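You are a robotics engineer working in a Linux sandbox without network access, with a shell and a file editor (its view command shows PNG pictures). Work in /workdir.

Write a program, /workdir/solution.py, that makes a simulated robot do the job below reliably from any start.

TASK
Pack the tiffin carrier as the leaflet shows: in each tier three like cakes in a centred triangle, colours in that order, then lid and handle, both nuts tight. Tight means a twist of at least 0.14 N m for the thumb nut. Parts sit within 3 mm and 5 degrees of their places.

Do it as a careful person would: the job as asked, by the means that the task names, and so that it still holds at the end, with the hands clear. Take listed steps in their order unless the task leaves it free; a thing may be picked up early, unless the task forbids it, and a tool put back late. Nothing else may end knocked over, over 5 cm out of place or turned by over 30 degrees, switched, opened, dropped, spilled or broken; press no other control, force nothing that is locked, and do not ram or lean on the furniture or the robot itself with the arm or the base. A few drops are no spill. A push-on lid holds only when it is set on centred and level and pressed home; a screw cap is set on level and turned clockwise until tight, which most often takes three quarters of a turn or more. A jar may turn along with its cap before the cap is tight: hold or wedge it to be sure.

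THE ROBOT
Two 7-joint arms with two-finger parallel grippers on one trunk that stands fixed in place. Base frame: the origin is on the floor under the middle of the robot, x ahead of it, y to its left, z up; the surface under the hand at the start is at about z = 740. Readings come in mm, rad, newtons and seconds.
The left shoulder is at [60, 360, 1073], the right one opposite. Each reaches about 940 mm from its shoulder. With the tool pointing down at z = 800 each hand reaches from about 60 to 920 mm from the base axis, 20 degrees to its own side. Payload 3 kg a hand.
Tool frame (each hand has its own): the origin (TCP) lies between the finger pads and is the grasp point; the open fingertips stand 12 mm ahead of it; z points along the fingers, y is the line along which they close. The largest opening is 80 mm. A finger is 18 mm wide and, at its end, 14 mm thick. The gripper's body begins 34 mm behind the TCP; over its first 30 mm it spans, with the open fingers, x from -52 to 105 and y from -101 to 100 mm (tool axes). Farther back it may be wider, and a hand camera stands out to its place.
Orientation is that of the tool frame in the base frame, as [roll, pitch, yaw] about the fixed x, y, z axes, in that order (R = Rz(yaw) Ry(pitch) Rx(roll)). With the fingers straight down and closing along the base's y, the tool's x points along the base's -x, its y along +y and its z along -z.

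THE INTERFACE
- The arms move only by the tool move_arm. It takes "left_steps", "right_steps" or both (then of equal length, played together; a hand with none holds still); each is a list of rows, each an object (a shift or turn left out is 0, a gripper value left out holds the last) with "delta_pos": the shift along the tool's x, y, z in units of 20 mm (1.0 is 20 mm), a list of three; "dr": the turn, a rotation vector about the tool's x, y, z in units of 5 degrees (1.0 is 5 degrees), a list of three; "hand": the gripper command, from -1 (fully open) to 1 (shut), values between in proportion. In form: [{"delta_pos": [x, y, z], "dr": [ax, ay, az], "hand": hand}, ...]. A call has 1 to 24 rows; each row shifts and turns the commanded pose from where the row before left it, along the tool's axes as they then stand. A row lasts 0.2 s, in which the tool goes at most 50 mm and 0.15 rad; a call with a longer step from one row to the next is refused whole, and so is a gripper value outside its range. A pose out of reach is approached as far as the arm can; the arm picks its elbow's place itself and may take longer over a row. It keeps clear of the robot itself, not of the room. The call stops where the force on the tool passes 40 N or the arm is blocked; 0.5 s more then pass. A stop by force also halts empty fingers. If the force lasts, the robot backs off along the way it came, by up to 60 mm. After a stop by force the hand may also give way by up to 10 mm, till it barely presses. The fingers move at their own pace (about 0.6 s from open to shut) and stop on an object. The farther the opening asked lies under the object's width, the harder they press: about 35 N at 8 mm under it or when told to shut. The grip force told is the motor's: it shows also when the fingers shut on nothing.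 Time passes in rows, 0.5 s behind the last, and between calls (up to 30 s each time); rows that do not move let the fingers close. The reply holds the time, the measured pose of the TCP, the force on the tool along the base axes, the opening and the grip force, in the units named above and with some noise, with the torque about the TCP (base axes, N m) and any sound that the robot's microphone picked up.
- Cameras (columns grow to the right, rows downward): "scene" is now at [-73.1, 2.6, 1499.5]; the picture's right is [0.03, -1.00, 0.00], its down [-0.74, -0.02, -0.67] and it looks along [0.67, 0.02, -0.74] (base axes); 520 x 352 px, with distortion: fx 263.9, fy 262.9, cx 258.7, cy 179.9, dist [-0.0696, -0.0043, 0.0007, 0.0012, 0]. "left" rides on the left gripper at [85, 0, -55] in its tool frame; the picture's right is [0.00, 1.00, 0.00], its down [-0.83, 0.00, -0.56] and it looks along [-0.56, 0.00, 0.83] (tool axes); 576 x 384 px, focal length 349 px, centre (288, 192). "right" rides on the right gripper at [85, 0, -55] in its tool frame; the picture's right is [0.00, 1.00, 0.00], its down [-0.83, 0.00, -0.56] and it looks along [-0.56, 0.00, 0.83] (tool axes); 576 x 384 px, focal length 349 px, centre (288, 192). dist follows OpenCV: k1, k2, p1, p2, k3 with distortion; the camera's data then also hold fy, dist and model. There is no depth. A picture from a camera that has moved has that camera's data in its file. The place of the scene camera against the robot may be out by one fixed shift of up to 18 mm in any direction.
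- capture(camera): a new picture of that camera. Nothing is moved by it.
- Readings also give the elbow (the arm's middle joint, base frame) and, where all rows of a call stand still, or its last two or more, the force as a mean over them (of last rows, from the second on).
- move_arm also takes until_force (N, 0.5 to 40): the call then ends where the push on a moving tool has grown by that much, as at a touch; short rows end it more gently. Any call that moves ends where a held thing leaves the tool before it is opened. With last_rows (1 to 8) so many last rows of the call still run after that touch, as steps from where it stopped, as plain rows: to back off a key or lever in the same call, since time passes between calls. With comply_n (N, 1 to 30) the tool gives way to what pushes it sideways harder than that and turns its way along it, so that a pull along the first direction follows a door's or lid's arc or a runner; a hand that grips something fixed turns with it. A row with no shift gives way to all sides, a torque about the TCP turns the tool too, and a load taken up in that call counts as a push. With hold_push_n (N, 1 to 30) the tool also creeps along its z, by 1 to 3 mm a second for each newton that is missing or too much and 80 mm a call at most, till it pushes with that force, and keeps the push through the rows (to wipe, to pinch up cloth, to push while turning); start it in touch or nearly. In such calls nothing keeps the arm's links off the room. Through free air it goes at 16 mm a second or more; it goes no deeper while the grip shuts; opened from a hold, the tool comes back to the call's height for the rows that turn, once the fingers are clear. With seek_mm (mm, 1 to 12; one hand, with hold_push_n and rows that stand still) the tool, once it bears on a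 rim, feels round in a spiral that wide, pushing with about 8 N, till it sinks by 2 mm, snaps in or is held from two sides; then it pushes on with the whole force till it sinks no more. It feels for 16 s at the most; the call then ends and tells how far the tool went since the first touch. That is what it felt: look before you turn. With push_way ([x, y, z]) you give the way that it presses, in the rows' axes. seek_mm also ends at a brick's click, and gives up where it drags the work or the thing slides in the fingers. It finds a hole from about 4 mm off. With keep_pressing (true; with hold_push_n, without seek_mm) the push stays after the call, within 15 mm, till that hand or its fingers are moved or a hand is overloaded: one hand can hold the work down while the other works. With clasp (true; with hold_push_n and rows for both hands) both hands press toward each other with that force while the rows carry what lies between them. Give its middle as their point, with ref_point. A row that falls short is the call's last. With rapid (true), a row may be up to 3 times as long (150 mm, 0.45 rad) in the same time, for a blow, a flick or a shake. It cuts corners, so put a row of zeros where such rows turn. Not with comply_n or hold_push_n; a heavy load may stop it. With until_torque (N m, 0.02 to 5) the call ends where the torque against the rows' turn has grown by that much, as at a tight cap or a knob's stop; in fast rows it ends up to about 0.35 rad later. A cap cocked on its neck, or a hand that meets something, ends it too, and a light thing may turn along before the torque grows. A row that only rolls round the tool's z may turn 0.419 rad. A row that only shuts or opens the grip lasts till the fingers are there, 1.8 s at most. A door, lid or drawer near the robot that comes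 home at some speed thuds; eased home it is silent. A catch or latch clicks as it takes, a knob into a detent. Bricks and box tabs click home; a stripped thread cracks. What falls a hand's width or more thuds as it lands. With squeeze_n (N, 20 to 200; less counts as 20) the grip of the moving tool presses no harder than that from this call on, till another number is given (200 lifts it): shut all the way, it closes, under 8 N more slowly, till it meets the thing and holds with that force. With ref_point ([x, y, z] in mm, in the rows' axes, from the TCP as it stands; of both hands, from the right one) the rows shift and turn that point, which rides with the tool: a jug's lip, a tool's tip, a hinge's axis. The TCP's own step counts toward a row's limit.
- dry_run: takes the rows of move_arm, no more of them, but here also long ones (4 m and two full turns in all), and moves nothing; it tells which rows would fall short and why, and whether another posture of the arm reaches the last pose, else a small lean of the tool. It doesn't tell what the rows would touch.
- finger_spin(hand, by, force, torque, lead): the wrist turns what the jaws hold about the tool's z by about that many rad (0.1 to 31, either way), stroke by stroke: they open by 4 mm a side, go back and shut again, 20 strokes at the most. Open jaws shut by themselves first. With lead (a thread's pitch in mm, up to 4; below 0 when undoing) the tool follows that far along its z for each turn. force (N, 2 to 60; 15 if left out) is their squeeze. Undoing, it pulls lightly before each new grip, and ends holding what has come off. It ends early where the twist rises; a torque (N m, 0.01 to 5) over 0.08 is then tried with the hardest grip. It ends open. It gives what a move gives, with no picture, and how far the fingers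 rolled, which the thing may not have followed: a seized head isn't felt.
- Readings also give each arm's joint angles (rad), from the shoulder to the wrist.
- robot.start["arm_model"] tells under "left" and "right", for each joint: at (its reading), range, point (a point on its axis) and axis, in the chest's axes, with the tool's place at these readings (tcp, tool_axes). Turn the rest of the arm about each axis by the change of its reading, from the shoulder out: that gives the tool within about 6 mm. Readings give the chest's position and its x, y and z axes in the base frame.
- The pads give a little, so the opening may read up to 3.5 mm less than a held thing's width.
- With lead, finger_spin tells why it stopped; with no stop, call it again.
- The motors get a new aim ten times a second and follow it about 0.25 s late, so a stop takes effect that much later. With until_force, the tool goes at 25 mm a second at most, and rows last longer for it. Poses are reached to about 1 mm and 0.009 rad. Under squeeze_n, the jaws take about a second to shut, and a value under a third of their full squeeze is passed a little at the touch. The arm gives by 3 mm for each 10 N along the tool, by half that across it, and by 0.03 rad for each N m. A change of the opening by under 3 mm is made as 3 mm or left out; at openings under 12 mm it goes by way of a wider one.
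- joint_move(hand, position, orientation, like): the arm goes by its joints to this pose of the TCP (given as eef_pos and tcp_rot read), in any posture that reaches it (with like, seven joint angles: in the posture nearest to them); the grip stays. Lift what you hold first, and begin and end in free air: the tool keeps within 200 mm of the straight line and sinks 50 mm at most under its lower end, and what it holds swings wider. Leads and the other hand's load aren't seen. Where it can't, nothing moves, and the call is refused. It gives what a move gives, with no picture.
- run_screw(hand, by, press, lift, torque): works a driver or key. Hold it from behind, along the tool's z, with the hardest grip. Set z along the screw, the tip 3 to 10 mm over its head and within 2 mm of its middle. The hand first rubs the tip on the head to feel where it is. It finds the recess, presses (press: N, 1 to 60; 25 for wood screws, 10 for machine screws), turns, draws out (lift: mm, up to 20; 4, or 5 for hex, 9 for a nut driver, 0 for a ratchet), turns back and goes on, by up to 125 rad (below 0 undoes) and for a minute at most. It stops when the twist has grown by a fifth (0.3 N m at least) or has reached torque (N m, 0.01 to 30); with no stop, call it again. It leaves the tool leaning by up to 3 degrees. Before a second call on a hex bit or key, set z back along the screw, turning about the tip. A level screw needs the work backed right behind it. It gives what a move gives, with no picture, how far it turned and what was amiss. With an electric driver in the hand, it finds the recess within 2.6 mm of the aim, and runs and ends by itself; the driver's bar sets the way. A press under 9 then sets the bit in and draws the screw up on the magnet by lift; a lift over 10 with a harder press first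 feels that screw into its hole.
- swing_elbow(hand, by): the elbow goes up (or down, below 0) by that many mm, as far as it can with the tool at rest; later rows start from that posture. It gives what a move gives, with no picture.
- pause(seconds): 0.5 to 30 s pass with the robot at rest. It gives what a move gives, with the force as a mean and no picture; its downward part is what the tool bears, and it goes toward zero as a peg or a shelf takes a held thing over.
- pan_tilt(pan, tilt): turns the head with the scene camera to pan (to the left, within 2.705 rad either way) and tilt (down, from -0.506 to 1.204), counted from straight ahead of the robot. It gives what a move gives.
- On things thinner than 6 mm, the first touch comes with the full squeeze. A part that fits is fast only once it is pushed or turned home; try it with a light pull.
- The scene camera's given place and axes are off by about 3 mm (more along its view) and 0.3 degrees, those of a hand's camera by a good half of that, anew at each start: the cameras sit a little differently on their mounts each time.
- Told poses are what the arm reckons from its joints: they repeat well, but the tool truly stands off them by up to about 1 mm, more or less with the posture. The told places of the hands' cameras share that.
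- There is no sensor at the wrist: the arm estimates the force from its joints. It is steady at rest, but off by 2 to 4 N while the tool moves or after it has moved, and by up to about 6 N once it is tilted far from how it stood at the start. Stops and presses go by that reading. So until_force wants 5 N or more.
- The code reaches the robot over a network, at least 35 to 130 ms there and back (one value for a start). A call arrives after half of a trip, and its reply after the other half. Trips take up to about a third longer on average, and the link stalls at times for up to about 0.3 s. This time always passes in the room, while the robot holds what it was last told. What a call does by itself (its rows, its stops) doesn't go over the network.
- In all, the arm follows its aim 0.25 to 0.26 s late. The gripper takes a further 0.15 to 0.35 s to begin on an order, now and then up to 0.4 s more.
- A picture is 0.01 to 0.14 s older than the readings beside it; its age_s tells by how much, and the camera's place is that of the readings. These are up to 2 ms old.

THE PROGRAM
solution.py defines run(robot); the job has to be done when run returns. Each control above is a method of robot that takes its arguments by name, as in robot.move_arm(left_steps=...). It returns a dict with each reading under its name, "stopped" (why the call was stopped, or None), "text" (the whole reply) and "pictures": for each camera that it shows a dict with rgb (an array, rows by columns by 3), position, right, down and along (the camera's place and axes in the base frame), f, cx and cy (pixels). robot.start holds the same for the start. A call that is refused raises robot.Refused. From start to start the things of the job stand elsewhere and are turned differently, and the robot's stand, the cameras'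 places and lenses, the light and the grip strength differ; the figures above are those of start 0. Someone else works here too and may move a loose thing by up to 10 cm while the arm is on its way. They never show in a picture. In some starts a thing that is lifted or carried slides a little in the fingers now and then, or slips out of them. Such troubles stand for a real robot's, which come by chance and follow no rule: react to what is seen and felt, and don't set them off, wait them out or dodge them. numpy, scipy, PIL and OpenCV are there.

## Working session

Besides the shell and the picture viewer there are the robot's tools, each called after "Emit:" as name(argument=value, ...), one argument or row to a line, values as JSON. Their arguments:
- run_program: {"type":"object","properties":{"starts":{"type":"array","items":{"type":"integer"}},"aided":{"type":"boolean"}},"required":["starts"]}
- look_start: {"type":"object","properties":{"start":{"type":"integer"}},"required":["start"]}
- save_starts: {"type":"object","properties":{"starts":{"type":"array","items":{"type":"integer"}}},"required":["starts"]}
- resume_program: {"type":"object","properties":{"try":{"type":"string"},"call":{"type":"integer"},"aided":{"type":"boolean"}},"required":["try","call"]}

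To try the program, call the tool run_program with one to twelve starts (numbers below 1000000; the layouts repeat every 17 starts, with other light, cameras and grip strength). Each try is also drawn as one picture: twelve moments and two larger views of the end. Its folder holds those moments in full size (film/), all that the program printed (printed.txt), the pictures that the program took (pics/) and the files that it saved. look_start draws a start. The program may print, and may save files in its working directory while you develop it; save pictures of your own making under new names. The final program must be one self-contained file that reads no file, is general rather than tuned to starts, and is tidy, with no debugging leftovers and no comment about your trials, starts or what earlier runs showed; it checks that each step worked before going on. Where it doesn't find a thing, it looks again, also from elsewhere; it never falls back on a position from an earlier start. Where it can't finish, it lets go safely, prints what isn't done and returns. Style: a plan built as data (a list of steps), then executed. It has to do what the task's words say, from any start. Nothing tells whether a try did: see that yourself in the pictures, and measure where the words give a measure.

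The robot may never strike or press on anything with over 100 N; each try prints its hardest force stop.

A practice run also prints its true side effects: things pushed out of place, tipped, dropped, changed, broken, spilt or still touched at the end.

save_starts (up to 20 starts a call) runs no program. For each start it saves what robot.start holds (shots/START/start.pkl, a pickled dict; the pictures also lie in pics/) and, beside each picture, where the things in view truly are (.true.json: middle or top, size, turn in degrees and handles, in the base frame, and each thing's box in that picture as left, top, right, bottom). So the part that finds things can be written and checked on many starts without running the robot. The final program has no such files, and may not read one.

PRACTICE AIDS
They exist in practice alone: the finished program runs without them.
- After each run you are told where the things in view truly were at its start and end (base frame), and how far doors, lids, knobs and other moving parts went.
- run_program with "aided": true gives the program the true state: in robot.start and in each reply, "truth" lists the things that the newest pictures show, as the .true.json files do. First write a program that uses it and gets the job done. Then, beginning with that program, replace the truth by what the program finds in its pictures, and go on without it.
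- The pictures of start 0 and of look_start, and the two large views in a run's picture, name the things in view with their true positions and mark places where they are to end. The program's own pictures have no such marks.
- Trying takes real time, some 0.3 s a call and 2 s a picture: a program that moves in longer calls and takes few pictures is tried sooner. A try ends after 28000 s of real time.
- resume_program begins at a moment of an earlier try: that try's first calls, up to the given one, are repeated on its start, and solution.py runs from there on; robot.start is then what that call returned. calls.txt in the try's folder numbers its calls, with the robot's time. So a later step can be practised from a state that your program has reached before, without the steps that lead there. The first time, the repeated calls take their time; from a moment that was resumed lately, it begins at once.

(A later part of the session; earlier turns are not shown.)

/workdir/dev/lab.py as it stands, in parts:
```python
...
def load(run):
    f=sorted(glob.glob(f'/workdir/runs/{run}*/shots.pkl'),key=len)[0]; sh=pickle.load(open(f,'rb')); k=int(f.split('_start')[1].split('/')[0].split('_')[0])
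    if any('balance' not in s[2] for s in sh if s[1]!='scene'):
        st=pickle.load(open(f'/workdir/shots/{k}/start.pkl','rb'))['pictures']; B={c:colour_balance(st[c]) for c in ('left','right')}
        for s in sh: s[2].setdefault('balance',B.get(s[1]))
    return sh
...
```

```bash
cd /workdir/dev; cat p7_pack.py rec.py e3.py build.sh lab.py; grep -n "32.5" ../runs/*/log.txt | cut -c1-250
```

```text
# ---------------------------------------------------------------- packing

# How far a thing may be off in a fit: a part of the carrier, one just set down, one in the hand.
NUDGED, JUST_SET = (1.5, 0.4, 0.1, 0.5), (3, 2, 1, 2)
IN_HAND, CAKE_IN_HAND = (2, 2, 1.5, 3), (0.02, 3, 0.1, 1)


def levelled(matrix):
    return pose(place_of(matrix), yaw_of(matrix))


class Packer(Hands):
    """Builds the carrier up, one part at a time."""

    def find_parts(self):
        for shift in ((0, 0, 0), (-40, 60, -30), (30, -70, 10)):
            self.survey(vec(*shift))
            if not self.missing():
                return
        raise Trouble('not found: ' + ', '.join(self.missing()))

    def ready_frame(self):
        self.draw_frame_near()
        frame = self.one(FRAME)
        for arm in self.arms:
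            self.calibrate(arm)
        if toward(yaw_of(frame.pose) + 90)[0] < 0:
            frame.pose = frame.pose @ pose(yaw=180)
        self.packed.append(frame)

    def carrier(self):
        """The parts by which the carrier's place is told: the frame, and the top tier or the lid."""
        return [self.one(FRAME)] + [thing for thing in self.packed if thing.kind in (*TIERS, LID)][-1:]

    def fit_carrier(self, views, fresh=()):
        """Measures the carrier anew, together with fresh parts that have just been set on it."""
        parts = [part for part in self.carrier() if part not in fresh]
        screens = self.others(*parts, *fresh)
        trial = Thing(parts[-1].kind, parts[-1].pose)
        search(trial, views[:1], self.others(parts[-1]), side=7)
        drift = trial.place - parts[-1].place
        if norm(drift) > 2.5:
            for thing in self.packed:
                thing.pose = shifted(thing.pose, drift)
        for thing in fresh:
            search(thing, views[:1], self.others(thing), side=6)
        freedom = {**dict.fromkeys(parts, NUDGED), **{thing: PERCHED if thing.kind in CAKES else JUST_SET for thing in fresh}}
        fit(freedom, views, screens, view_spread=0.2)
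        LOG('carrier', self.arms[0], *freedom)  # DEV
        if not parts[-1].confirmed:
            raise Trouble('the carrier is not where it was')

    def inspect(self, arm, fresh=()):
        top = self.carrier()[-1].place * (1, 1, 0.5) + (TABLE + ROD_TOP) / 2 * UP
        self.fit_carrier([self.look_at(arm, top, 230, aside * arm.sign, -22) for aside in (10, -80)], fresh)

    def sight_load(self, arm):
        """Measures how the load sits in the fingers; returns the view and how far the load had tipped."""
        self.check_grip(arm)
        view, load = arm.look(), arm.load
        kept, slid = Thing(load.kind, load.pose), Thing(load.kind, load.pose)
        search_in_hand(slid, view, GRIPS[load.kind].play)
        for trial in (kept, slid):
            fit({trial: CAKE_IN_HAND if load.kind in CAKES else IN_HAND}, [view])
        best = slid if slid.seen > 1.15 * kept.seen else kept
        LOG('sight', arm, load, kept, slid)  # DEV
        if not best.confirmed:
            raise Trouble(f'the {load.kind.name} cannot be made out in the hand')
        tipped = math.degrees(norm(twist_between(load.pose, best.pose)[3:]))
        load.pose = best.pose
        arm.take_up(load)
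        return view, tipped

    def put(self, arm, base, seat):
        """Brings the load over its seat, aligns it by sight and lowers it there."""
        load, frame = arm.load, self.one(FRAME)

        def over_seat(height):
            goal = levelled(base.pose) @ seat
            return raised(goal, frame.place[2] + height - goal[2, 3]) @ inverse(arm.hold)

        self.travel(arm, over_seat(ROD_TOP + 14))
        self.fit_carrier([self.sight_load(arm)[0]])
        if load.kind.period:
            meeting = ROD_TOP - (EAR_UNDER if load.kind in TIERS else 0)
            for _ in range(4):
                arm.settle(over_seat(meeting + 7), within=0.45)
                LOG('aligned', arm, twist_between(arm.pose, over_seat(meeting + 7)) * [1, 1, 1, 57, 57, 57])  # DEV
                caught = arm.press(over_seat(meeting - 7), 8, stride=2)
                LOG('engaged', arm, caught)  # DEV
                if self.sight_load(arm)[1] < 2.5 and not caught:
                    break
                arm.move(over_seat(meeting + 12), stride=8)
                self.fit_carrier([self.sight_load(arm)[0]])
            else:
                raise Trouble(f'the {load.kind.name} does not go onto the rods')
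        else:
            arm.settle(over_seat(ROD_TOP + 4), within=0.8)
            arm.move(over_seat(base.place[2] - frame.place[2] + TIER_RIM + 12), stride=15)
            self.fit_carrier([self.sight_load(arm)[0]])
        self.lower(arm, levelled(base.pose) @ seat)
        LOG('seated', arm, carried(inverse(base.pose), load.place))  # DEV
        self.let_go(arm)
        load.pose = levelled(base.pose) @ pose(place_of(seat))
        self.packed.append(load)

    def bring(self, things, base, seat):
        """Packs one of these loose things; returns the arm that did it."""
        kind = things[0].kind

        def way_for(thing):
            return self.transfer(thing, [levelled(base.pose) @ pose(seat)], GRIPS[kind].fine)

        thing, way = min(((thing, way_for(thing)) for thing in things),
                         key=lambda pair: pair[1].cost if pair[1] else np.inf)
        for _ in range(3):
            arm = way.arm if way else self.nearest_arm(thing.place)
            if way and (kind.period or kind is NUT):
                self.inspect(arm)
            view = self.locate(arm, thing)
            way = way_for(thing)
            if way:
                seat = levelled(inverse(levelled(base.pose)) @ way.goal)
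                self.take(way, thing, view)
                LOG('taken', way.arm, thing, way.cost)  # DEV
                self.lift(way.arm)
                self.put(way.arm, base, seat)
                return way.arm
            helpers = {self.nearest_arm(thing.place), self.nearest_arm(carried(base.pose, seat))}
            LOG('staging', arm, thing)  # DEV
            self.set_aside(thing, helpers, view)
            way = way_for(thing)
        raise Trouble(f'no arm can pack the {kind.name}')

    def fill(self, kind, base_kind, seats, tolerance):
        """Brings things of a kind to their seats on the base until each seat is seen to be filled."""
        base = self.one(base_kind)

        def sits(thing, seat):
            miss = carried(inverse(levelled(base.pose)), thing.place) - seat
            return thing.confirmed and norm(miss[:2]) < tolerance and abs(miss[2]) < 2.5 and tilt_of(thing.pose) < 3

        for _ in range(len(seats) + 4):
            placed = [thing for thing in self.packed if thing.kind is kind]
            strays = [thing for thing in placed if not any(sits(thing, seat) for seat in seats)]
            empty = [seat for seat in seats if not any(sits(thing, seat) for thing in placed)]
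            LOG('fill', self.arms[0], kind.name, [np.round(carried(inverse(levelled(base.pose)), t.place), 1).tolist() for t in placed], len(strays))  # DEV
            if not empty:
                return
            if strays:
                self.packed.remove(strays[0])
                empty.sort(key=lambda seat: norm(carried(base.pose, seat) - strays[0].place))
            if not self.loose(kind):
                raise Trouble(f'no {kind.name} is in sight')
            arm = self.bring(strays[:1] or self.loose(kind), base, empty[0])
            self.inspect(arm, [thing for thing in self.packed if thing.kind is kind])
        raise Trouble(f'a {kind.name} does not stay in its place')


# ---- dev recording
import pickle
np.set_printoptions(suppress=True, precision=2, linewidth=170)
SHOTS = []
TAG = ['']
ROOM = []
def _look(self):
    r = self.robot.capture(camera=self.side)
    r['state'] = {k: v for k, v in self.readings.items() if k.startswith(('left_', 'right_', 'time'))}
    r['mount'], r['balance'] = self.mount.copy(), self.balance
    r['things'] = [(t.kind.name, t.pose.copy(), t in ROOM[0].packed, t is self.load) for t in ROOM[0].things] if ROOM else []
    SHOTS.append((TAG[0], self.side, r))
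    return View(r['pictures'][self.side], self.pose, self.gap, self.mount, self.balance)
Arm.look = _look
def save(): pickle.dump(SHOTS, open('shots.pkl', 'wb'))
def say(arm, tag=''):
    p = arm.pose
    print(arm.side[0], tag, place_of(p), 'h %.2f tilt %.2f' % (heading_of(p), tilt_of(p)), 'F', arm.reading('contact_force'), 'M', arm.reading('moment'), 'gap', arm.gap, 'grip', arm.reading('grip_force'), 't', arm.readings['time'], str(arm.readings['stopped'] or '')[:150])
def truth(robot, name=''):
    return [t for t in robot.capture(camera='scene')['truth'] if name in t['name']]
def show_truth(robot, name=''):
    for t in truth(robot, name): print('   ', {k: v for k, v in t.items() if k not in ('box', 'size')})
NOTES = []
def note(*a): NOTES.append(' '.join(map(str, a)))
def _fmt(x, arm):
    if isinstance(x, Thing):
        h = inverse(arm.pose) @ x.pose
        return '%s %s yaw %.1f %s tilt %.1f sup %.2f/%d' % (x.kind.name, x.place, yaw_of(x.pose), 'in hand %s' % place_of(h) if norm(place_of(h)) < 120 else '', tilt_of(x.pose), x.support, x.seen)
    return '%.2f' % x if isinstance(x, float) else str(x)
def LOG(tag, arm, *items):
    note('[%d]' % (len(SHOTS) - 1), '%.0fs' % arm.readings['time'], arm.side[0], tag, 'gap %.1f grip %.1f Fz %.1f' % (arm.gap, arm.reading('grip_force'), arm.reading('contact_force')[2]), '\n        '.join(_fmt(x, arm) for x in items))
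CALLS = []
_call = Arm.call
def _logged(self, control, **a):
    r = _call(self, control, **a)
    rows = a.get(self.side + '_steps', [])
    CALLS.append('[%d] %.1f %s %s n%d %s %s -> %s h %.1f t %.1f F %s M %s gap %.1f grip %.1f %s' % (len(SHOTS) - 1, r['time'], self.side[0], control, len(rows), [round(40 - 40 * x['hand'], 1) for x in rows if 'hand' in x] or '', {k: v for k, v in a.items() if 'steps' not in k} or '', self.place, heading_of(self.pose), tilt_of(self.pose), self.reading('contact_force'), self.reading('moment'), self.gap, self.reading('grip_force'), (r['stopped'] or '')[:110]))
    return r
Arm.call = _logged
def save():
    pickle.dump(SHOTS, open('shots.pkl', 'wb')); open('notes.txt', 'w').write('\n'.join(NOTES) + '\n'); open('log.txt', 'w').write('\n'.join(CALLS) + '\n')
TRIANGLE = [26 * toward(angle) + TIER_FLOOR * UP for angle in (90, 210, 330)]
def run(robot):
    H = Packer(robot); ROOM.append(H)
    try:
        TAG[0] = 'survey'; H.find_parts(); TAG[0] = 'calib'; H.ready_frame()
        frame = H.one(FRAME); z = DISH_FLOOR
        for kind, cake in zip(TIERS, CAKES):
            TAG[0] = kind.name; tier = H.one(kind)
            arm = H.bring([tier], frame, vec(0, 0, z)); H.inspect(arm, [tier])
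            t = min(truth(robot, 'tier'), key=lambda t: norm(t['centre'] - tier.place - 23 * UP)); print('TRUTH', t)
            z = t['foot_top_z'][0] - TABLE + 44
            TAG[0] = cake.name
            H.fill(cake, kind, TRIANGLE, 1.6)
            for t in truth(robot, 'cake'):
                if norm(t['centre'] - tier.place - 20 * UP) < 35: print('TRUTH', carried(inverse(tier.pose), t['centre']), t['foot_top_z'], t['tilt'])
        TAG[0] = 'lid'; lid = H.one(LID); arm = H.bring([lid], tier, vec(0, 0, 45)); H.inspect(arm, [lid])
        print('TRUTH', truth(robot, 'lid'))
        TAG[0] = 'handle'; arm = H.bring([H.one(HANDLE)], frame, vec(0, 0, lid.place[2] - TABLE + 30)); H.inspect(arm, [H.one(HANDLE)])
        print('TRUTH', truth(robot, 'handle'))
    except Trouble as e:
        print('TROUBLE', e)
    finally:
        save()
#!/bin/sh
cd /workdir; cat dev/p[0-9]_*.py dev/rec.py dev/$1 > solution.py; python3 -m py_compile solution.py
import sys,pickle,glob,os
sys.path.insert(0,'/workdir/dev')
for f in sorted(glob.glob('/workdir/dev/p[0-9]_*.py')): exec(compile(open(f).read(),f,'exec'))
np.set_printoptions(suppress=True,precision=2,linewidth=170)
def load(run):
    f=sorted(glob.glob(f'/workdir/runs/{run}*/shots.pkl'),key=len)[0]; sh=pickle.load(open(f,'rb')); k=int(f.split('_start')[1].split('/')[0].split('_')[0])
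    if any('balance' not in s[2] for s in sh if s[1]!='scene'):
        st=pickle.load(open(f'/workdir/shots/{k}/start.pkl','rb'))['pictures']; B={c:colour_balance(st[c]) for c in ('left','right')}
        for s in sh: s[2].setdefault('balance',B.get(s[1]))
    return sh
NOM=np.eye(4); _a=math.atan2(85,125); NOM[:3]=np.c_[[0,1,0],[-math.cos(_a),0,-math.sin(_a)],[-math.sin(_a),0,math.cos(_a)],[85,0,-55]]
def view(s,mount=None):
    tag,c,r=s; mount=r.get('mount',np.zeros(6)) if mount is None else mount; p=r['pictures'][c]
    told=np.eye(4); told[:3]=np.c_[p['right'],p['down'],p['along'],p['position']]
    gap=r['state'][c+'_finger_gap'] if 'state' in r else 80
    return View(p,told@inverse(NOM),gap,mount,r['balance'])
def draw(v,bodies,screens=(),zoom=2,fitted=True,crop=None):
    im=np.clip(v.rgb[...,::-1],0,255).astype(np.uint8); im=cv2.resize(im,None,fx=zoom,fy=zoom,interpolation=cv2.INTER_CUBIC)
    cam=v.camera
    if fitted and hasattr(v,'fitted'): v.camera=v.fitted
    sol=list(bodies)+list(screens); allp=[]
    for b in bodies:
        P,T,W=v.edges_of(b,sol)
        if not len(P): continue
        X=carried(b.pose,P); t,n,tr=v.find_edges(X,T@b.pose[:3,:3].T,W,1.5); uv=v.project(X); allp.append(uv)
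        ok=(np.abs(((t-uv)*n).sum(1))<1)&(tr>.3)
        for u,o in zip(uv,ok): cv2.circle(im,tuple(((u+.5)*zoom*16-8).astype(int)),10,(255,0,0) if o else (0,0,255),-1,cv2.LINE_AA,4)
    v.camera=cam
    if crop and allp:
        a=np.vstack(allp); c=(a.min(0)+a.max(0))/2*zoom; h=(a.max(0)-a.min(0)).max()/2*zoom+12*zoom
        M=np.array([[1,0,h-c[0]],[0,1,h-c[1]]])*(crop/2/h); im=cv2.warpAffine(im,M,(crop,crop),flags=cv2.INTER_LINEAR)
    return np.ascontiguousarray(im[::-1,::-1])
def tile(ims,cols,out='/workdir/tmp/s.png'):
    ims=list(ims)
    while len(ims)%cols: ims.append(ims[0]*0)
    cv2.imwrite(out,np.vstack([np.hstack(ims[i:i+cols]) for i in range(0,len(ims),cols)]))
def desc(b): return '%s yaw %.2f tilt %.2f sup %.2f n %d'%(place_of(b.pose),yaw_of(b.pose),tilt_of(b.pose),b.support,b.seen)
def groups(items):
    """items: (body, views). Per edge group: least-squares outward and upward offset in mm."""
    G={}
    for b,views in items:
        for v in views:
            cam=v.camera; v.camera=v.fitted
            for k,e in enumerate(b.kind.edges(carried(inverse(b.pose),v.eye))):
                if not len(e.points): continue
                X=carried(b.pose,e.points); s=v.shows(X,[b])
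                if s.sum()<2: continue
                X=X[s]; T=e.tangents[s]@b.pose[:3,:3].T; t,n,tr=v.find_edges(X,T,np.tile(e.tint,(len(X),1)),2.5); uv=v.project(X)
                out=np.cross(T,UP); vert=norm(out)<.3
                out[vert]=np.cross(T,v.eye-X)[vert]; out=unit(out)
                G.setdefault(k,[]).append(np.c_[((v.project(X+out)-uv)*n).sum(1),((v.project(X+UP)-uv)*n).sum(1),((t-uv)*n).sum(1),tr])
            v.camera=cam
    for k,g in G.items():
        g=np.vstack(g); x=np.zeros(2)
        for c in (2,1,.7,.5,.5,.5):
            w=g[:,3]/(1+((g[:,2]-g[:,:2]@x)/c)**2)**2
            x=np.linalg.solve(g[:,:2].T@(g[:,:2]*w[:,None])+np.eye(2)*.05,g[:,:2].T@(w*g[:,2]))
        r=g[:,2]-g[:,:2]@x; ok=(np.abs(r)<1)&(g[:,3]>.3)
        print(' group',k,'n',len(g),'out %.2f up %.2f'%tuple(x),'inl %.2f rms %.2f'%(ok.mean(),np.sqrt((r[ok]**2).mean()) if ok.any() else 0))
def survey_shots(k): return load(f'{"009" if k<9 else "010"}_start{k}')
def true_things(shots):
    out=[]
    for s in shots:
        for t in s[2].get('truth',[]):
            if not any(u['name']==t['name'] and norm(np.subtract(u['centre'],t['centre']))<12 for u in out): out.append(t)
    return out
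KEY={'frame':'frame','green tier':'tier','pink tier':'tier','cream tier':'tier','lid':'lid','handle':'handle','thumb nut':'nut','red cake':'ang','green cake':'pandan','yellow cake':'apam'}
def match(thing,T):
    c=[t for t in T if KEY.get(thing.kind.name,'#') in t['name']]
    if not c: return None
    t=min(c,key=lambda t:norm(vec(*t['centre'][:2])-thing.place[:2]))
    return np.r_[thing.place[:2]-t['centre'][:2],thing.place[2]-(t['centre'][2]-t['size'][2]/2),wrap(yaw_of(thing.pose)-t['yaw'],180) if thing.kind.period else 0]
KINDS={k.name:k for k in STOCK}
class FakeRobot:
    def __init__(s,state):
        s.start={'chest position':[0,0,1073],'pictures':{c:{'rgb':np.zeros((8,8,3),np.uint8)} for c in ('left','right')},**state}
def room_at(shot,cls=None):
    r=shot[2]; H=(cls or Packer)(FakeRobot(r['state']))
    for n,p,packed,held in r['things']:
        t=Thing(KINDS[n],p); H.things.append(t)
        if packed: H.packed.append(t)
        if held: H.held=t
    H.table_top=np.float32([[390,-620],[1090,-620],[1090,680],[390,680]]).reshape(-1,1,2)
    return H
def LOG(*a): pass
../runs/014_start0/log.txt:76:[25] 175.3 l move_arm n2 [32.5]  -> [ 414.5 -214.   758.9] h -150.0 t 0.2 F [-0.3  0.3  2.5] M [-0.12  0.04 -0.1 ] gap 33.3 grip 2.8 
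../runs/015_start0/log.txt:73:[22] 132.5 l move_arm n5   -> [579.3 111.1 939.6] h 3.7 t 0.1 F [ 0.2 -0.9  1.6] M [-0.03  0.14 -0.06] gap 79.9 grip 0.1 
../runs/015_start0/log.txt:105:[31] 199.1 l move_arm n11   -> [732.5 313.1 768.2] h -0.1 t 0.3 F [0.  0.6 3.1] M [-0.29  0.09 -0.06] gap 40.8 grip 0.0 
../runs/016_start0/log.txt:16:[6] 35.7 r move_arm n2 [32.5]  -> [ 413.7 -215.2  759.2] h 20.2 t 0.1 F [ 0.9 -0.1  1.4] M [-0.04  0.17  0.03] gap 32.6 grip 2.4 
../runs/016_start0/log.txt:35:[15] 77.4 r move_arm n2 [32.5]  -> [ 417.  -132.8  762.4] h 10.0 t 0.5 F [ 0.4 -0.5  1.9] M [-0.01  0.15 -0.12] gap 33.3 grip 2.4 stopped in row 2 (right hand): the held thing left the tool; the commanded pose is now the
../runs/016_start0/log.txt:36:[15] 78.4 r move_arm n2 [32.5]  -> [ 417.  -132.8  762.4] h 10.0 t 0.5 F [ 0.5 -0.3  1.9] M [-0.01  0.16 -0.11] gap 33.3 grip 3.2 
../runs/016_start0/log.txt:38:[17] 82.1 r move_arm n6   -> [ 417.5 -132.5  762.9] h 9.9 t 0.3 F [ 0.1 -1.3  1.2] M [0.12 0.06 0.08] gap 33.3 grip 3.5 
../runs/016_start0/log.txt:56:[24] 125.0 l move_arm n2 [32.5]  -> [416.1 144.7 762.1] h -10.0 t 0.0 F [ 0.9 -0.3  1.2] M [-0.05  0.07  0.01] gap 32.6 grip 1.9 
../runs/016_start0/log.txt:83:[35] 183.4 r move_arm n9   -> [ 743.8 -332.5 1110.5] h -0.1 t 0.4 F [ 0.7  0.  -0.1] M [0.08 0.08 0.05] gap 35.7 grip 0.0 
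../runs/017_start0/log.txt:80:[27] 194.6 r move_arm n2 [32.5]  -> [ 414.3 -215.   759.8] h 29.9 t 0.1 F [ 0.6 -0.9  0.9] M [0.13 0.02 0.07] gap 33.0 grip 3.4 
../runs/017_start0/log.txt:98:[29] 234.4 l move_arm n2 [32.5]  -> [459.6 201.1 759.3] h -70.0 t 0.1 F [-0.4 -0.8  0.7] M [ 0.16  0.08 -0.14] gap 27.2 grip 15.2 stopped in row 2 (left hand): the held thing left the tool; the commanded pose is now the 
../runs/017_start0/log.txt:99:[29] 236.1 l move_arm n2 [32.5]  -> [459.6 201.1 759.3] h -70.0 t 0.0 F [-0.4 -0.8  0.9] M [ 0.15  0.09 -0.13] gap 33.0 grip 2.4 
../runs/017_start0/log.txt:120:[31] 270.9 l move_arm n2 [32.5]  -> [640.8 279.3 759. ] h -50.2 t 0.3 F [ 0.7 -1.   2.4] M [-0.02  0.07 -0.01] gap 26.9 grip 15.2 stopped in row 2 (left hand): the held thing left the tool; the commanded pose is now the
../runs/017_start0/log.txt:121:[31] 272.8 l move_arm n2 [32.5]  -> [640.8 279.3 759. ] h -50.2 t 0.3 F [ 0.8 -1.   2.4] M [-0.03  0.05  0.  ] gap 26.9 grip 14.0 
```

```bash
cd /workdir; ls runs/017_start0 runs/017_start0/film; cat runs/017_start0/printed.txt | tail -20; tail -5 runs/017_start0/calls.txt | cut -c1-300; cat runs/016_start0/log.txt | cut -c1-220 | sed -n 10,70p; grep -n "cake" -i runs/00*/printed.txt runs/01*/printed.txt | cut -c1-200 | head -30
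```

```text
runs/017_start0:
calls.txt
film
film.png
log.txt
notes.txt
pics
printed.txt
shots.pkl
solution.py

runs/017_start0/film:
00_0s.png
01_18s.png
02_44s.png
03_66s.png
04_84s.png
05_105s.png
06_120s.png
07_142s.png
08_168s.png
09_200s.png
10_240s.png
11_273s.png
TRUTH {'name': 'tiffin tier', 'centre': [642.0, 102.0, 771.0], 'size': [178.0, 129.0, 47.0], 'yaw': -92.0, 'tilt': 0, 'foot_top_z': [748.0, 795.0]}
TROUBLE the red cake is not in the hand
150 265.1 s capture
151 266.6 s move_arm
152 269.4 s move_arm
153 270.9 s move_arm
154 272.8 s move_arm
[3] 24.6 r move_arm n2   -> [ 418.3 -183.9  861.4] h 82.1 t 30.1 F [0.7 0.2 0.6] M [-0.08  0.09  0.03] gap 79.9 grip 0.1 
[4] 28.1 r move_arm n14   -> [ 414.2 -215.4  861.5] h 20.3 t 0.3 F [0.7 0.8 0. ] M [-0.13  0.12 -0.11] gap 79.9 grip 0.1 
[4] 29.3 r move_arm n3   -> [ 414.1 -214.6  809.4] h 19.9 t 0.4 F [-0.4 -1.   0.5] M [ 0.03  0.05 -0.06] gap 79.9 grip 0.0 
[4] 30.8 r move_arm n2 [52.0]  -> [ 414.  -214.6  809.5] h 19.9 t 0.4 F [-0.2 -1.1  0.5] M [ 0.06  0.06 -0.06] gap 52.0 grip 0.1 
[5] 31.9 r move_arm n2   -> [ 413.7 -214.8  778.8] h 19.9 t 0.1 F [ 0.5 -0.6  0.7] M [-0.09  0.06  0.01] gap 52.0 grip 0.1 
[5] 34.1 r move_arm n8  {'until_force': 8} -> [ 413.7 -215.2  759.2] h 19.9 t 0.1 F [ 1.1 -0.2  0.9] M [-0.01  0.19  0.02] gap 52.0 grip 0.2 
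[6] 35.7 r move_arm n2 [32.5]  -> [ 413.7 -215.2  759.2] h 20.2 t 0.1 F [ 0.9 -0.1  1.4] M [-0.04  0.17  0.03] gap 32.6 grip 2.4 
[7] 37.4 r move_arm n5   -> [ 414.  -215.2  798.9] h 20.2 t 0.1 F [ 1.1 -1.4  0. ] M [ 0.14  0.13 -0.09] gap 32.6 grip 2.5 
[8] 39.4 r move_arm n6   -> [ 414.3 -215.3  759. ] h 19.8 t 0.1 F [ 0.3 -0.6  0.7] M [-0.02  0.06  0.03] gap 32.6 grip 2.6 
[8] 40.6 r move_arm n2 [41.0]  -> [ 414.4 -215.2  759. ] h 19.8 t 0.1 F [ 0.3 -0.4  0.9] M [-0.02  0.06  0.02] gap 40.8 grip 0.1 
[8] 41.8 r move_arm n3   -> [ 414.1 -214.7  819.6] h 19.7 t 0.3 F [ 1.  -0.1 -0.1] M [-0.01  0.   -0.02] gap 40.8 grip 0.0 
[8] 42.8 r move_arm n2   -> [ 413.7 -214.3  835.6] h 19.7 t 0.3 F [ 0.8 -0.5 -0.2] M [0.1  0.03 0.  ] gap 40.8 grip 0.0 
[8] 45.4 r move_arm n10   -> [ 433.4 -140.5  835.9] h -27.2 t 19.9 F [-0.7 -0.1 -0.7] M [-0.03 -0.08  0.06] gap 40.8 grip 0.0 
[8] 47.0 r move_arm n2 [80.0]  -> [ 433.4 -140.5  835.9] h -27.2 t 19.9 F [-0.5 -0.2 -0.7] M [-0.02 -0.06  0.05] gap 79.9 grip 0.0 
[9] 51.2 r move_arm n17   -> [ 405.9 -155.5  836.3] h 62.7 t 10.3 F [1.  0.9 0.2] M [-0.15  0.11  0.02] gap 79.9 grip 0.1 
[10] 54.8 r move_arm n14   -> [ 402.3 -108.9  835.6] h -237.8 t 24.6 F [ 0.4 -0.6  0.6] M [ 0.04 -0.06 -0.03] gap 79.9 grip 0.1 
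[11] 55.9 r move_arm n2   -> [ 403.  -109.5  864.8] h -237.9 t 24.6 F [0.  1.  0.9] M [ 0.06 -0.03  0.09] gap 79.9 grip 0.0 
[11] 59.6 r move_arm n15   -> [ 433.5 -124.4  864.2] h -157.1 t 5.2 F [ 0.7 -0.3 -0.2] M [-0.09  0.06  0.05] gap 79.9 grip 0.1 
[12] 64.3 r move_arm n20   -> [ 415.4 -100.4  864.2] h -267.4 t 30.1 F [ 0.7 -1.3 -0.2] M [ 0.06  0.03 -0.09] gap 79.9 grip 0.1 
[12] 65.3 r move_arm n2   -> [ 415.6 -100.5  861.2] h -267.4 t 30.1 F [ 0.  -1.2  0.4] M [0.04 0.06 0.02] gap 79.9 grip 0.0 
[13] 69.5 r move_arm n17   -> [ 417.1 -133.   861.1] h 9.9 t 0.4 F [0.3 0.1 0.3] M [-0.02 -0.1  -0.01] gap 79.9 grip 0.1 
[13] 70.7 r move_arm n3   -> [ 416.6 -131.7  812.1] h 10.0 t 0.3 F [ 0.5  0.9 -0.3] M [-0.14  0.03  0.07] gap 79.9 grip 0.1 
[13] 72.1 r move_arm n2 [52.0]  -> [ 416.6 -131.7  812.2] h 10.0 t 0.3 F [ 0.7  1.1 -0.3] M [-0.17  0.07  0.07] gap 51.7 grip 0.1 
[14] 73.3 r move_arm n2   -> [ 416.6 -131.6  781.5] h 9.9 t 0.3 F [ 1.1 -0.5  0.9] M [-0.01  0.2   0.  ] gap 51.7 grip 0.1 
[14] 75.5 r move_arm n8  {'until_force': 8} -> [ 417.  -132.7  762.5] h 10.0 t 0.5 F [ 0.4 -0.3  2.1] M [-0.02  0.15 -0.1 ] gap 51.7 grip 0.1 
[15] 77.4 r move_arm n2 [32.5]  -> [ 417.  -132.8  762.4] h 10.0 t 0.5 F [ 0.4 -0.5  1.9] M [-0.01  0.15 -0.12] gap 33.3 grip 2.4 stopped in row 2 (right hand): the held thing left the tool; the commanded pose is now the
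[15] 78.4 r move_arm n2 [32.5]  -> [ 417.  -132.8  762.4] h 10.0 t 0.5 F [ 0.5 -0.3  1.9] M [-0.01  0.16 -0.11] gap 33.3 grip 3.2 
[16] 80.1 r move_arm n5   -> [ 416.6 -131.9  801.6] h 10.0 t 0.3 F [ 1.1  0.5 -0.6] M [-0.04  0.09 -0.01] gap 33.3 grip 2.6 
[17] 82.1 r move_arm n6   -> [ 417.5 -132.5  762.9] h 9.9 t 0.3 F [ 0.1 -1.3  1.2] M [0.12 0.06 0.08] gap 33.3 grip 3.5 
[17] 83.3 r move_arm n2 [41.0]  -> [ 417.5 -132.3  762.5] h 10.0 t 0.3 F [ 0.4 -1.4  1.3] M [0.13 0.08 0.07] gap 41.1 grip 0.1 
[17] 84.5 r move_arm n3   -> [ 417.  -131.7  821.1] h 10.0 t 0.1 F [-0.2 -0.2 -0.2] M [ 0.13  0.02 -0.09] gap 41.1 grip 0.0 
[17] 87.0 r move_arm n9   -> [ 416.2 -132.6 1110.7] h 9.9 t 0.2 F [ 0.2 -1.1  1.1] M [ 0.11  0.04 -0.08] gap 41.1 grip 0.0 
[17] 89.8 r move_arm n11   -> [ 451.2 -519.9 1110.2] h -0.0 t 0.1 F [0.4 1.1 0.2] M [-0.2   0.12  0.03] gap 41.1 grip 0.1 
[17] 92.6 l move_arm n11   -> [ 432.9  154.1 1110.4] h 29.0 t 20.1 F [-0.4 -0.4  1.8] M [-0.11 -0.17 -0.14] gap 79.9 grip 0.1 
[17] 94.8 l move_arm n8   -> [433.8 154.1 835.4] h 28.9 t 20.0 F [ 1.1 -0.9 -0.3] M [0.02 0.25 0.08] gap 79.9 grip 0.0 
[18] 99.6 l move_arm n20   -> [410.2 170.2 835. ] h -76.2 t 9.9 F [ 0.5 -0.1  0.5] M [-0.05  0.12  0.11] gap 79.9 grip 0.2 
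[19] 102.8 l move_arm n12   -> [402.4 121.5 835.7] h -121.2 t 24.8 F [ 0.1 -1.9  1.9] M [0.15 0.17 0.02] gap 79.9 grip 0.1 
[20] 104.0 l move_arm n2   -> [402.5 121.8 864.2] h -121.1 t 24.8 F [ 1.1 -2.2  0.7] M [ 0.2   0.1  -0.06] gap 79.9 grip 0.0 
[20] 107.6 l move_arm n15   -> [432.3 138.4 864.8] h -201.3 t 4.9 F [ 0.2 -2.2  1.7] M [0.17 0.05 0.11] gap 79.9 grip 0.1 
[21] 112.3 l move_arm n20   -> [415.2 114.6 864.9] h -91.0 t 29.8 F [-1.2 -1.4  1.5] M [ 0.08 -0.11 -0.22] gap 79.9 grip 0.0 
[21] 113.4 l move_arm n2   -> [416.  113.3 860.8] h -91.1 t 30.3 F [ 0.2 -1.3  1.7] M [ 0.    0.09 -0.11] gap 79.9 grip 0.0 
[22] 117.3 l move_arm n16   -> [416.4 145.1 860.8] h -9.9 t 0.1 F [-0.2 -0.5  0.8] M [-0.19 -0.17 -0.06] gap 79.9 grip 0.0 
[22] 118.5 l move_arm n3   -> [415.5 144.9 811.9] h -10.0 t 0.0 F [ 0.9 -0.1  1.5] M [-0.13  0.03 -0.22] gap 79.9 grip 0.0 
[22] 120.0 l move_arm n2 [52.0]  -> [415.5 144.9 811.9] h -10.0 t 0.0 F [ 0.9 -0.1  1.6] M [-0.13  0.05 -0.24] gap 52.0 grip 0.0 
[23] 121.1 l move_arm n2   -> [415.9 144.7 782.3] h -10.0 t 0.0 F [-0.2  0.8  0.7] M [-0.11  0.02 -0.02] gap 52.0 grip 0.2 
[23] 123.5 l move_arm n8  {'until_force': 8} -> [416.1 144.8 762.1] h -10.0 t 0.0 F [ 0.9 -0.3  1.2] M [-0.04  0.06  0.01] gap 52.0 grip 0.0 
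[24] 125.0 l move_arm n2 [32.5]  -> [416.1 144.7 762.1] h -10.0 t 0.0 F [ 0.9 -0.3  1.2] M [-0.05  0.07  0.01] gap 32.6 grip 1.9 
[25] 126.8 l move_arm n5   -> [416.  145.2 801.9] h -10.0 t 0.0 F [ 0.  -0.9  1.8] M [ 0.15  0.   -0.17] gap 32.6 grip 3.0 
[26] 128.7 l move_arm n6   -> [416.1 145.3 761.9] h -10.0 t 0.0 F [ 0.2 -1.7  0.4] M [0.02 0.04 0.03] gap 33.0 grip 3.3 
[26] 130.2 l move_arm n2 [41.0]  -> [416.1 145.3 761.9] h -10.0 t 0.0 F [ 0.1 -1.6  0.5] M [0.02 0.03 0.04] gap 40.8 grip 0.0 
[26] 131.4 l move_arm n3   -> [416.  145.3 821.8] h -9.9 t 0.0 F [-0.4 -1.2  0.5] M [ 0.13 -0.2  -0.03] gap 40.8 grip 0.2 
[26] 133.8 l move_arm n9   -> [ 416.6  144.5 1110.2] h -10.0 t 0.0 F [ 0.2 -1.5  1.2] M [ 0.05  0.01 -0.21] gap 40.8 grip 0.1 
[26] 136.7 l move_arm n11   -> [ 451.2  519.6 1110.7] h -0.3 t 0.2 F [ 0.2 -1.3  0.8] M [ 0.06  0.16 -0.14] gap 40.8 grip 0.0 
[26] 139.7 r move_arm n12   -> [ 753.4 -347.  1109.9] h -57.6 t 19.9 F [ 1.5 -1.4 -1. ] M [0.04 0.08 0.  ] gap 41.1 grip 0.1 
[26] 141.9 r move_arm n8   -> [ 754.4 -348.6  836.8] h -57.5 t 19.9 F [ 0.9 -0.8 -0.3] M [-0.01  0.13  0.07] gap 41.1 grip 0.0 
[26] 143.3 r move_arm n2 [80.0]  -> [ 754.4 -348.5  836.8] h -57.5 t 19.9 F [ 0.8 -0.9 -0.1] M [-0.01  0.12  0.06] gap 79.9 grip 0.0 
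[27] 147.5 r move_arm n17   -> [ 722.4 -345.4  836.9] h 32.3 t 10.1 F [0.7 0.5 0.6] M [ 0.03 -0.06 -0.01] gap 79.9 grip 0.1 
[27] 148.5 r move_arm n2   -> [ 721.2 -345.4  834.2] h 32.3 t 10.1 F [0.9 0.3 1.5] M [ 0.   -0.09  0.01] gap 79.9 grip 0.0 
[28] 152.8 r move_arm n18   -> [ 728.9 -310.   834.1] h -237.5 t 25.0 F [0.4 0.1 0.2] M [ 0.03  0.04 -0.03] gap 79.9 grip 0.1 
[29] 154.0 r move_arm n2   -> [ 728.9 -309.8  864.6] h -237.6 t 25.0 F [ 0.6  1.4 -0.3] M [-0.2   0.09 -0.01] gap 79.9 grip 0.2 
[29] 156.8 r move_arm n11   -> [ 760.2 -334.6  864.7] h -187.9 t 4.7 F [-0.8  0.   1.5] M [-0.12 -0.03 -0.04] gap 79.9 grip 0.1 
runs/003_start0/printed.txt:1:[{'name': 'tiffin frame', 'centre': [643.0, 101.0, 830.0], 'size': [180.0, 130.0, 180.0], 'yaw': -92.0, 'tilt': 0, 'foot_top_z': [740.0, 920.0]}, {'name': 'tiffin tier', 
runs/004_start16/printed.txt:71:{'stopped': None, 'text': 'left hand would fall short: row 1 (row 1: the arm is stretched; short by 158.0 mm and 0.0 rad; no clear posture reaches the last pose from he
runs/004_start16/printed.txt:72:{'stopped': None, 'text': 'every row is in reach', 'every row is in reach': '', 'truth': [{'name': 'tiffin frame', 'centre': [602.0, 39.0, 830.0], 'size': [180.0, 130.0
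runs/005_start16/printed.txt:78:    {'name': 'ang ku cake', 'centre': [737.0, -30.0, 751.0], 'size': [37.0, 37.0, 22.0], 'yaw': -54.0, 'tilt': 0, 'foot_top_z': [740.0, 762.0]}
runs/005_start16/printed.txt:79:    {'name': 'ang ku cake', 'centre': [518.0, -226.0, 757.0], 'size': [37.0, 37.0, 22.0], 'yaw': 19.0, 'tilt': 0, 'foot_top_z': [746.0, 768.0]}
runs/005_start16/printed.txt:80:    {'name': 'ang ku cake', 'centre': [545.0, -498.0, 751.0], 'size': [37.0, 37.0, 22.0], 'yaw': -47.0, 'tilt': 0, 'foot_top_z': [740.0, 762.0]}
runs/005_start16/printed.txt:81:    {'name': 'pandan cup cake', 'centre': [537.0, -290.0, 757.0], 'size': [37.0, 37.0, 23.0], 'yaw': 164.0, 'tilt': 0, 'foot_top_z': [746.0, 769.0]}
runs/005_start16/printed.txt:82:    {'name': 'pandan cup cake', 'centre': [612.0, -407.0, 751.0], 'size': [37.0, 37.0, 23.0], 'yaw': 73.0, 'tilt': 0, 'foot_top_z': [740.0, 763.0]}
runs/005_start16/printed.txt:83:    {'name': 'pandan cup cake', 'centre': [474.0, -79.0, 757.0], 'size': [37.0, 37.0, 23.0], 'yaw': 119.0, 'tilt': 0, 'foot_top_z': [746.0, 769.0]}
runs/005_start16/printed.txt:84:    {'name': 'apam cake', 'centre': [398.0, -397.0, 757.0], 'size': [37.0, 37.0, 26.0], 'yaw': 41.0, 'tilt': 16, 'foot_top_z': [737.0, 776.0]}
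runs/005_start16/printed.txt:85:    {'name': 'apam cake', 'centre': [376.0, -63.0, 753.0], 'size': [37.0, 37.0, 26.0], 'yaw': -58.0, 'tilt': 0, 'foot_top_z': [740.0, 766.0]}
runs/005_start16/printed.txt:86:    {'name': 'apam cake', 'centre': [656.0, -332.0, 753.0], 'size': [37.0, 37.0, 26.0], 'yaw': 41.0, 'tilt': 0, 'foot_top_z': [740.0, 766.0]}
runs/013_start0/printed.txt:17:[25] 162s l under gap 51.7 grip 0.2 Fz 0.8 red cake [421.94  40.34 738.97] in hand [-0.65 -0.57 67.54] tilt 0.0 sup 1.00/135
runs/014_start0/printed.txt:17:[25] 165s l under gap 51.7 grip 0.0 Fz 2.9 red cake [ 413.6  -214.35  738.99] in hand [-0.46 -0.34 66.71] tilt 0.0 sup 1.00/134
runs/014_start0/printed.txt:18:[25] 175s l taken gap 33.3 grip 2.8 Fz 2.5 red cake [ 413.6  -214.35  740.  ] in hand [-1.01 -0.14 18.9 ] tilt 0.0 sup 1.00/134
runs/014_start0/printed.txt:20:[26] 184s l sight gap 33.3 grip 3.2 Fz 1.6 red cake [668.97 100.67 931.9 ] in hand [-1.01 -0.14 18.9 ] tilt 0.3 sup 1.00/134
runs/014_start0/printed.txt:21:        red cake [669.7  101.47 930.25] in hand [-1.73  0.69 20.54] tilt 0.3 sup 0.90/43
runs/014_start0/printed.txt:22:        red cake [671.07 101.26 929.15] in hand [-3.11  0.53 21.63] tilt 0.3 sup 0.90/45
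runs/014_start0/printed.txt:23:[27] 186s l sight gap 33.3 grip 3.3 Fz 1.4 red cake [668.41 100.5  807.56] in hand [-1.73  0.69 20.54] tilt 0.1 sup 1.00/134
runs/014_start0/printed.txt:24:        red cake [669.07 100.74 806.72] in hand [-2.38  0.95 21.38] tilt 0.1 sup 0.51/25
runs/014_start0/printed.txt:25:        red cake [678.12  99.97 796.27] in hand [-11.47   0.5   31.81] tilt 0.1 sup 0.69/41
runs/016_start0/printed.txt:1:r red cake [ 413.7 -215.2  759.2] h 20.20 tilt 0.11 F [ 0.9 -0.1  1.4] M [-0.04  0.17  0.03] gap 32.6 grip 2.4 t 35.7 
runs/016_start0/printed.txt:2:r green cake [ 417.  -132.8  762.4] h 10.01 tilt 0.51 F [ 0.5 -0.3  1.9] M [-0.01  0.16 -0.11] gap 33.3 grip 3.2 t 78.4 
runs/016_start0/printed.txt:3:l yellow cake [416.1 144.7 762.1] h -10.00 tilt 0.03 F [ 0.9 -0.3  1.2] M [-0.05  0.07  0.01] gap 32.6 grip 1.9 t 125.0 
runs/017_start0/printed.txt:2:TROUBLE the red cake is not in the hand
```

```bash
cd /workdir; cat dev/e1.py dev/e2.py | head -80; python3 - <<'E'
import json,glob
f=glob.glob('/workdir/shots/0/pics/*scene*.true.json')[0]
for t in json.load(open(f))[:30] if isinstance(json.load(open(f)),list) else [json.load(open(f))]:
    print(str(t)[:400])
E
```

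```text
def run(robot):
    readings = dict(robot.start)
    L, R = Arm(robot, 'left', readings), Arm(robot, 'right', readings)
    try:
        R.move(tool_pose((450, -520, 1130), 0, 0))
        for arm, ys in ((L, (450, 170)), (R, (-80, -360))):
            for x, y, z, lean in ((470, ys[0], 1110, -18), (700, ys[0], 1100, -8), (680, ys[1], 1100, -8), (470, ys[1], 1110, -18)):
                TAG[0] = 'survey'
                arm.move(tool_pose((x, y, z), 0, lean))
                arm.look()
            arm.move(tool_pose((450, 520 * arm.sign, 1130), 0, 0))
        SHOTS.append(('scene', 'scene', robot.capture(camera='scene')))
    finally:
        save()
def run(robot):
    H = Hands(robot)
    try:
        TAG[0] = 'survey'; H.survey(); print(H.missing())
        frame = H.one(FRAME)
        for arm in H.arms[::-1]:
            TAG[0] = 'calib'; H.calibrate(arm); print(arm.side, arm.mount[:3], np.degrees(arm.mount[3:]), frame.place, yaw_of(frame.pose), frame.support)
        show_truth(robot, 'frame')
        for k, kind in enumerate((GREEN_TIER,)):
            thing = H.one(kind); TAG[0] = 'locate'
            view = H.locate(H.nearest_arm(thing.place), thing)
            way = H.transfer(thing, [raised(frame.pose, DISH_FLOOR)], GRIPS[kind].fine)
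            arm = way.arm; print(arm.side, way.cost)
            TAG[0] = 'take'; H.take(way, thing, view); say(arm, 'taken'); print(place_of(arm.hold))
            H.lift(arm)
            seat = inverse(frame.pose) @ way.goal
            H.travel(arm, raised(way.goal @ inverse(arm.hold), 182)); say(arm, 'hover')
            for h in (182, 150, 125):
                arm.settle(raised(frame.pose @ seat @ inverse(arm.hold), h - 8))
                TAG[0] = 'hover%d' % h; v = arm.look()
                before = thing.pose.copy(), frame.pose.copy()
                fit({thing: IN_HAND, frame: (1, .3, .1, .3)}, [v], H.others(thing, frame))
                print(h, 'tier', twist_between(before[0], thing.pose) * [1, 1, 1, 57, 57, 57], thing.support, 'frame', twist_between(before[1], frame.pose) * [1, 1, 1, 57, 57, 57], frame.support, frame.seen)
                arm.take_up(thing)
                arm.settle(raised(frame.pose @ seat @ inverse(arm.hold), h - 8)); say(arm, str(h))
            print(arm.press(raised(frame.pose @ seat @ inverse(arm.hold), 10), 8)); say(arm, 'down')
            H.lower(arm, frame.pose @ seat); say(arm, 'low'); print(thing.place)
            TAG[0] = 'seated'; arm.look()
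            H.let_go(arm); arm.look()
            show_truth(robot, 'tiffin')
    finally:
        save()
{'time_s': 0.0, 'things': [{'name': 'tiffin frame', 'centre': [643.0, 101.0, 830.0], 'size': [180.0, 130.0, 180.0], 'yaw': -92.0, 'tilt': 0, 'foot_top_z': [740.0, 920.0], 'box': [216, 137, 265, 186]}, {'name': 'tiffin tier', 'centre': [695.0, 310.0, 763.0], 'size': [178.0, 129.0, 47.0], 'yaw': -78.0, 'tilt': 0, 'foot_top_z': [740.0, 787.0], 'box': [168, 145, 212, 173]}, {'name': 'ang ku cake', 'ce
```

```bash
cd /workdir; cat > solution.py <<'E'
def run(robot):
    def g(gap):
        r = robot.move_arm(left_steps=[{'hand': 1 - gap / 40}, {}])
        return r
    def s(r): return '%.1f/%.1f%s' % (r['left_finger_gap'], r['left_grip_force'], '!' if r['stopped'] else '')
    print(s(robot.start), robot.start['left_eef_pos'])
    out = open('t.txt', 'w')
    for gap in (36, 35.5, 35, 34.5, 34, 33.5, 33, 32.5):
        line = []
        for k, o in enumerate((52, 52, 52, 41, 41, 39.5, 39.5)):
            g(o); r = g(gap); line.append(s(r))
            out.write(r['text'] + '\n')
            if r['stopped'] or r['left_grip_force'] > 5: line[-1] += '>' + s(robot.pause(seconds=1))
        print(gap, ' '.join(line))
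    g(52)
    print([t for t in robot.capture(camera='left')['truth'] if 'ang' in t['name']])
E
```

```text
(no output)
```

Emit:
resume_program(
  try="017_start0",
  call=152,
  aided=true,
)

```text
start 0: the program ran to its end; ended at 454 s after 125 calls; force stops 0; side effects: none; picture: runs/018_start0/film.png
truly, at the start (base frame, mm): tiffin frame middle [643.0, 101.0, 830.0], turned -92.0 degrees; tiffin tier middle [695.0, 310.0, 763.0], turned -78.0 degrees; ang ku cake middle [422.0, 40.0, 751.0], turned -162.0 degrees; ang ku cake middle [785.0, -260.0, 751.0], turned -114.0 degrees; ang ku cake middle [414.0, -215.0, 751.0], turned -58.0 degrees; tiffin tier middle [718.0, -113.0, 763.0], turned -94.0 degrees; pandan cup cake middle [573.0, -229.0, 757.0], turned -112.0 degrees; pandan cup cake middle [417.0, -132.0, 751.0], turned 4.0 degrees; pandan cup cake middle [685.0, -339.0, 751.0], turned 87.0 degrees; tiffin tier middle [828.0, 552.0, 763.0], turned -171.0 degrees; apam cake middle [416.0, 145.0, 753.0], turned 149.0 degrees; apam cake middle [717.0, -273.0, 753.0], turned 84.0 degrees; apam cake middle [537.0, -60.0, 759.0], turned -111.0 degrees; tiffin lid middle [493.0, 315.0, 755.0], turned -117.0 degrees; tiffin handle middle [503.0, 95.0, 762.0], turned -110.0 degrees; thumb nut middle [859.0, 350.0, 747.0], turned 42.0 degrees
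truly, at the end (base frame, mm): tiffin frame middle [643.0, 101.0, 830.0], turned -92.0 degrees; tiffin tier middle [642.0, 102.0, 771.0], turned -92.0 degrees; ang ku cake middle [422.0, 40.0, 751.0], turned -162.0 degrees; ang ku cake middle [785.0, -260.0, 751.0], turned -114.0 degrees; ang ku cake middle [641.0, 279.0, 751.0], turned 31.0 degrees; tiffin tier middle [718.0, -113.0, 763.0], turned -94.0 degrees; pandan cup cake middle [573.0, -229.0, 757.0], turned -112.0 degrees; pandan cup cake middle [417.0, -132.0, 751.0], turned 4.0 degrees; pandan cup cake middle [685.0, -339.0, 751.0], turned 87.0 degrees; apam cake middle [416.0, 145.0, 753.0], turned 149.0 degrees; apam cake middle [717.0, -273.0, 753.0], turned 84.0 degrees; apam cake middle [537.0, -60.0, 759.0], turned -111.0 degrees; tiffin lid middle [493.0, 315.0, 755.0], turned -117.0 degrees; tiffin handle middle [503.0, 95.0, 762.0], turned -110.0 degrees; thumb nut middle [743.0, -332.0, 747.0], turned 87.0 degrees; leaflet middle [941.0, 9.0, 873.0], turned -92.0 degrees
51.7/0.1 [640.9, 279.2, 759.2]
36 35.7/0.0 35.7/0.1 35.7/0.1 35.7/0.0 35.7/0.0 35.7/0.1 35.7/0.0
35.5 35.7/0.1 35.7/0.0 35.7/0.0 35.7/0.0 35.7/0.1 35.7/0.0 35.7/0.2
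35 35.0/0.7 35.0/0.3 35.0/0.1 35.4/0.0 35.4/0.0 35.4/0.1 35.4/0.1
34.5 34.7/0.3 34.7/0.8 34.7/0.5 32.6/1.9 34.7/0.0 35.7/0.1 34.7/0.1
34 34.0/0.3 34.3/0.5 32.6/2.0 34.0/0.6!>34.0/1.7 34.0/1.1 34.3/0.6 32.6/2.7
33.5 33.7/1.0 32.3/2.0 33.7/1.3!>33.7/1.8 34.0/0.7 33.3/1.4 33.7/1.1 31.3/3.6
33 30.9/4.2!>33.3/1.2 32.0/3.2!>32.0/2.5 33.3/1.7 33.0/1.8 33.3/1.3 32.3/2.2!>32.3/1.5 32.0/2.5!>32.0/2.7
32.5 32.0/2.8!>32.0/2.9 26.9/15.1!>32.6/1.9 40.5/3.0!>32.3/1.0 33.0/1.3 32.6/2.1!>32.6/1.7 33.0/1.5 32.0/1.7!>32.0/2.6
[{'name': 'ang ku cake', 'centre': [422.0, 40.0, 751.0], 'size': [37.0, 37.0, 22.0], 'yaw': -162.0, 'tilt': 0, 'foot_top_z': [740.0, 762.0]}, {'name': 'ang ku cake', 'centre': [785.0, -260.0, 751.0], 'size': [37.0, 37.0, 22.0], 'yaw': -114.0, 'tilt': 0, 'foot_top_z': [740.0, 762.0]}, {'name': 'ang ku cake', 'centre': [641.0, 279.0, 751.0], 'size': [37.0, 37.0, 22.0], 'yaw': 31.0, 'tilt': 0, 'foot_top_z': [740.0, 762.0]}]
```

```bash
cd /workdir; ls runs/018_start0/pics | tail -3; ls runs/017_start0/pics | tail -12; head -c 900 runs/018_start0/t.txt; python3 - <<'E'
import cv2,glob,numpy as np
a=sorted(glob.glob('/workdir/runs/018_start0/pics/*left.png'))[-1]
b=sorted(glob.glob('/workdir/runs/017_start0/pics/*.png'))
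ims=[cv2.imread(x) for x in (b[-5],b[-3],b[-1],a)]
print(b[-5:],a)
cv2.imwrite('/workdir/tmp/s.png',np.vstack([np.hstack(ims[:2]),np.hstack(ims[2:])]))
E
```

```text
318_left.json
318_left.png
124_right.json
124_right.png
128_right.json
128_right.png
148_left.json
148_left.png
153_left.json
153_left.png
174_left.json
174_left.png
179_left.json
179_left.png
time: 271.8
left_eef_pos: [640.9, 279.1, 759.2]
left_tcp_rot: [3.136, -0.002, 2.265]
left_contact_force: [-0.4, -1.1, 2.5]
left_mean force: [-0.33, -1.08, 2.59]
left_moment: [-0.04, 0.08, 0.03]
left_finger_gap: 35.7
left_grip_force: 0.0
left_joint angles: [-2.279, -0.843, 2.438, 1.981, 0.894, 0.66, -1.304]
left_elbow: [281.0, 184.0, 1236.1]
right_eef_pos: [449.2, -520.5, 1108.1]
right_tcp_rot: [3.138, 0.001, 3.14]
right_contact_force: [0.5, 0.7, 0.7]
right_mean force: [0.5, 0.73, 0.77]
right_moment: [-0.04, 0.11, 0.11]
right_finger_gap: 41.1
right_grip_force: 0.0
right_joint angles: [-0.864, -0.456, 0.421, 2.398, 0.201, 1.171, -0.56]
right_elbow: [39.0, -284.0, 1390.1]
left joints allow a turn about the tool's z of: [2.618, -3.491]
chest position: [0.0, 0.0, 1073.0]
chest axes: [[1.0, 0.0, 0.0], [0.0, 1.0, 0.0], [0.0, 0.0, 1.0]]
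head pan, tilt: [0.03, 0.838]
time: 274.7
left_eef_pos: [64['/workdir/runs/017_start0/pics/128_right.png', '/workdir/runs/017_start0/pics/148_left.png', '/workdir/runs/017_start0/pics/153_left.png', '/workdir/runs/017_start0/pics/174_left.png', '/workdir/runs/017_start0/pics/179_left.png'] /workdir/runs/018_start0/pics/318_left.png
```

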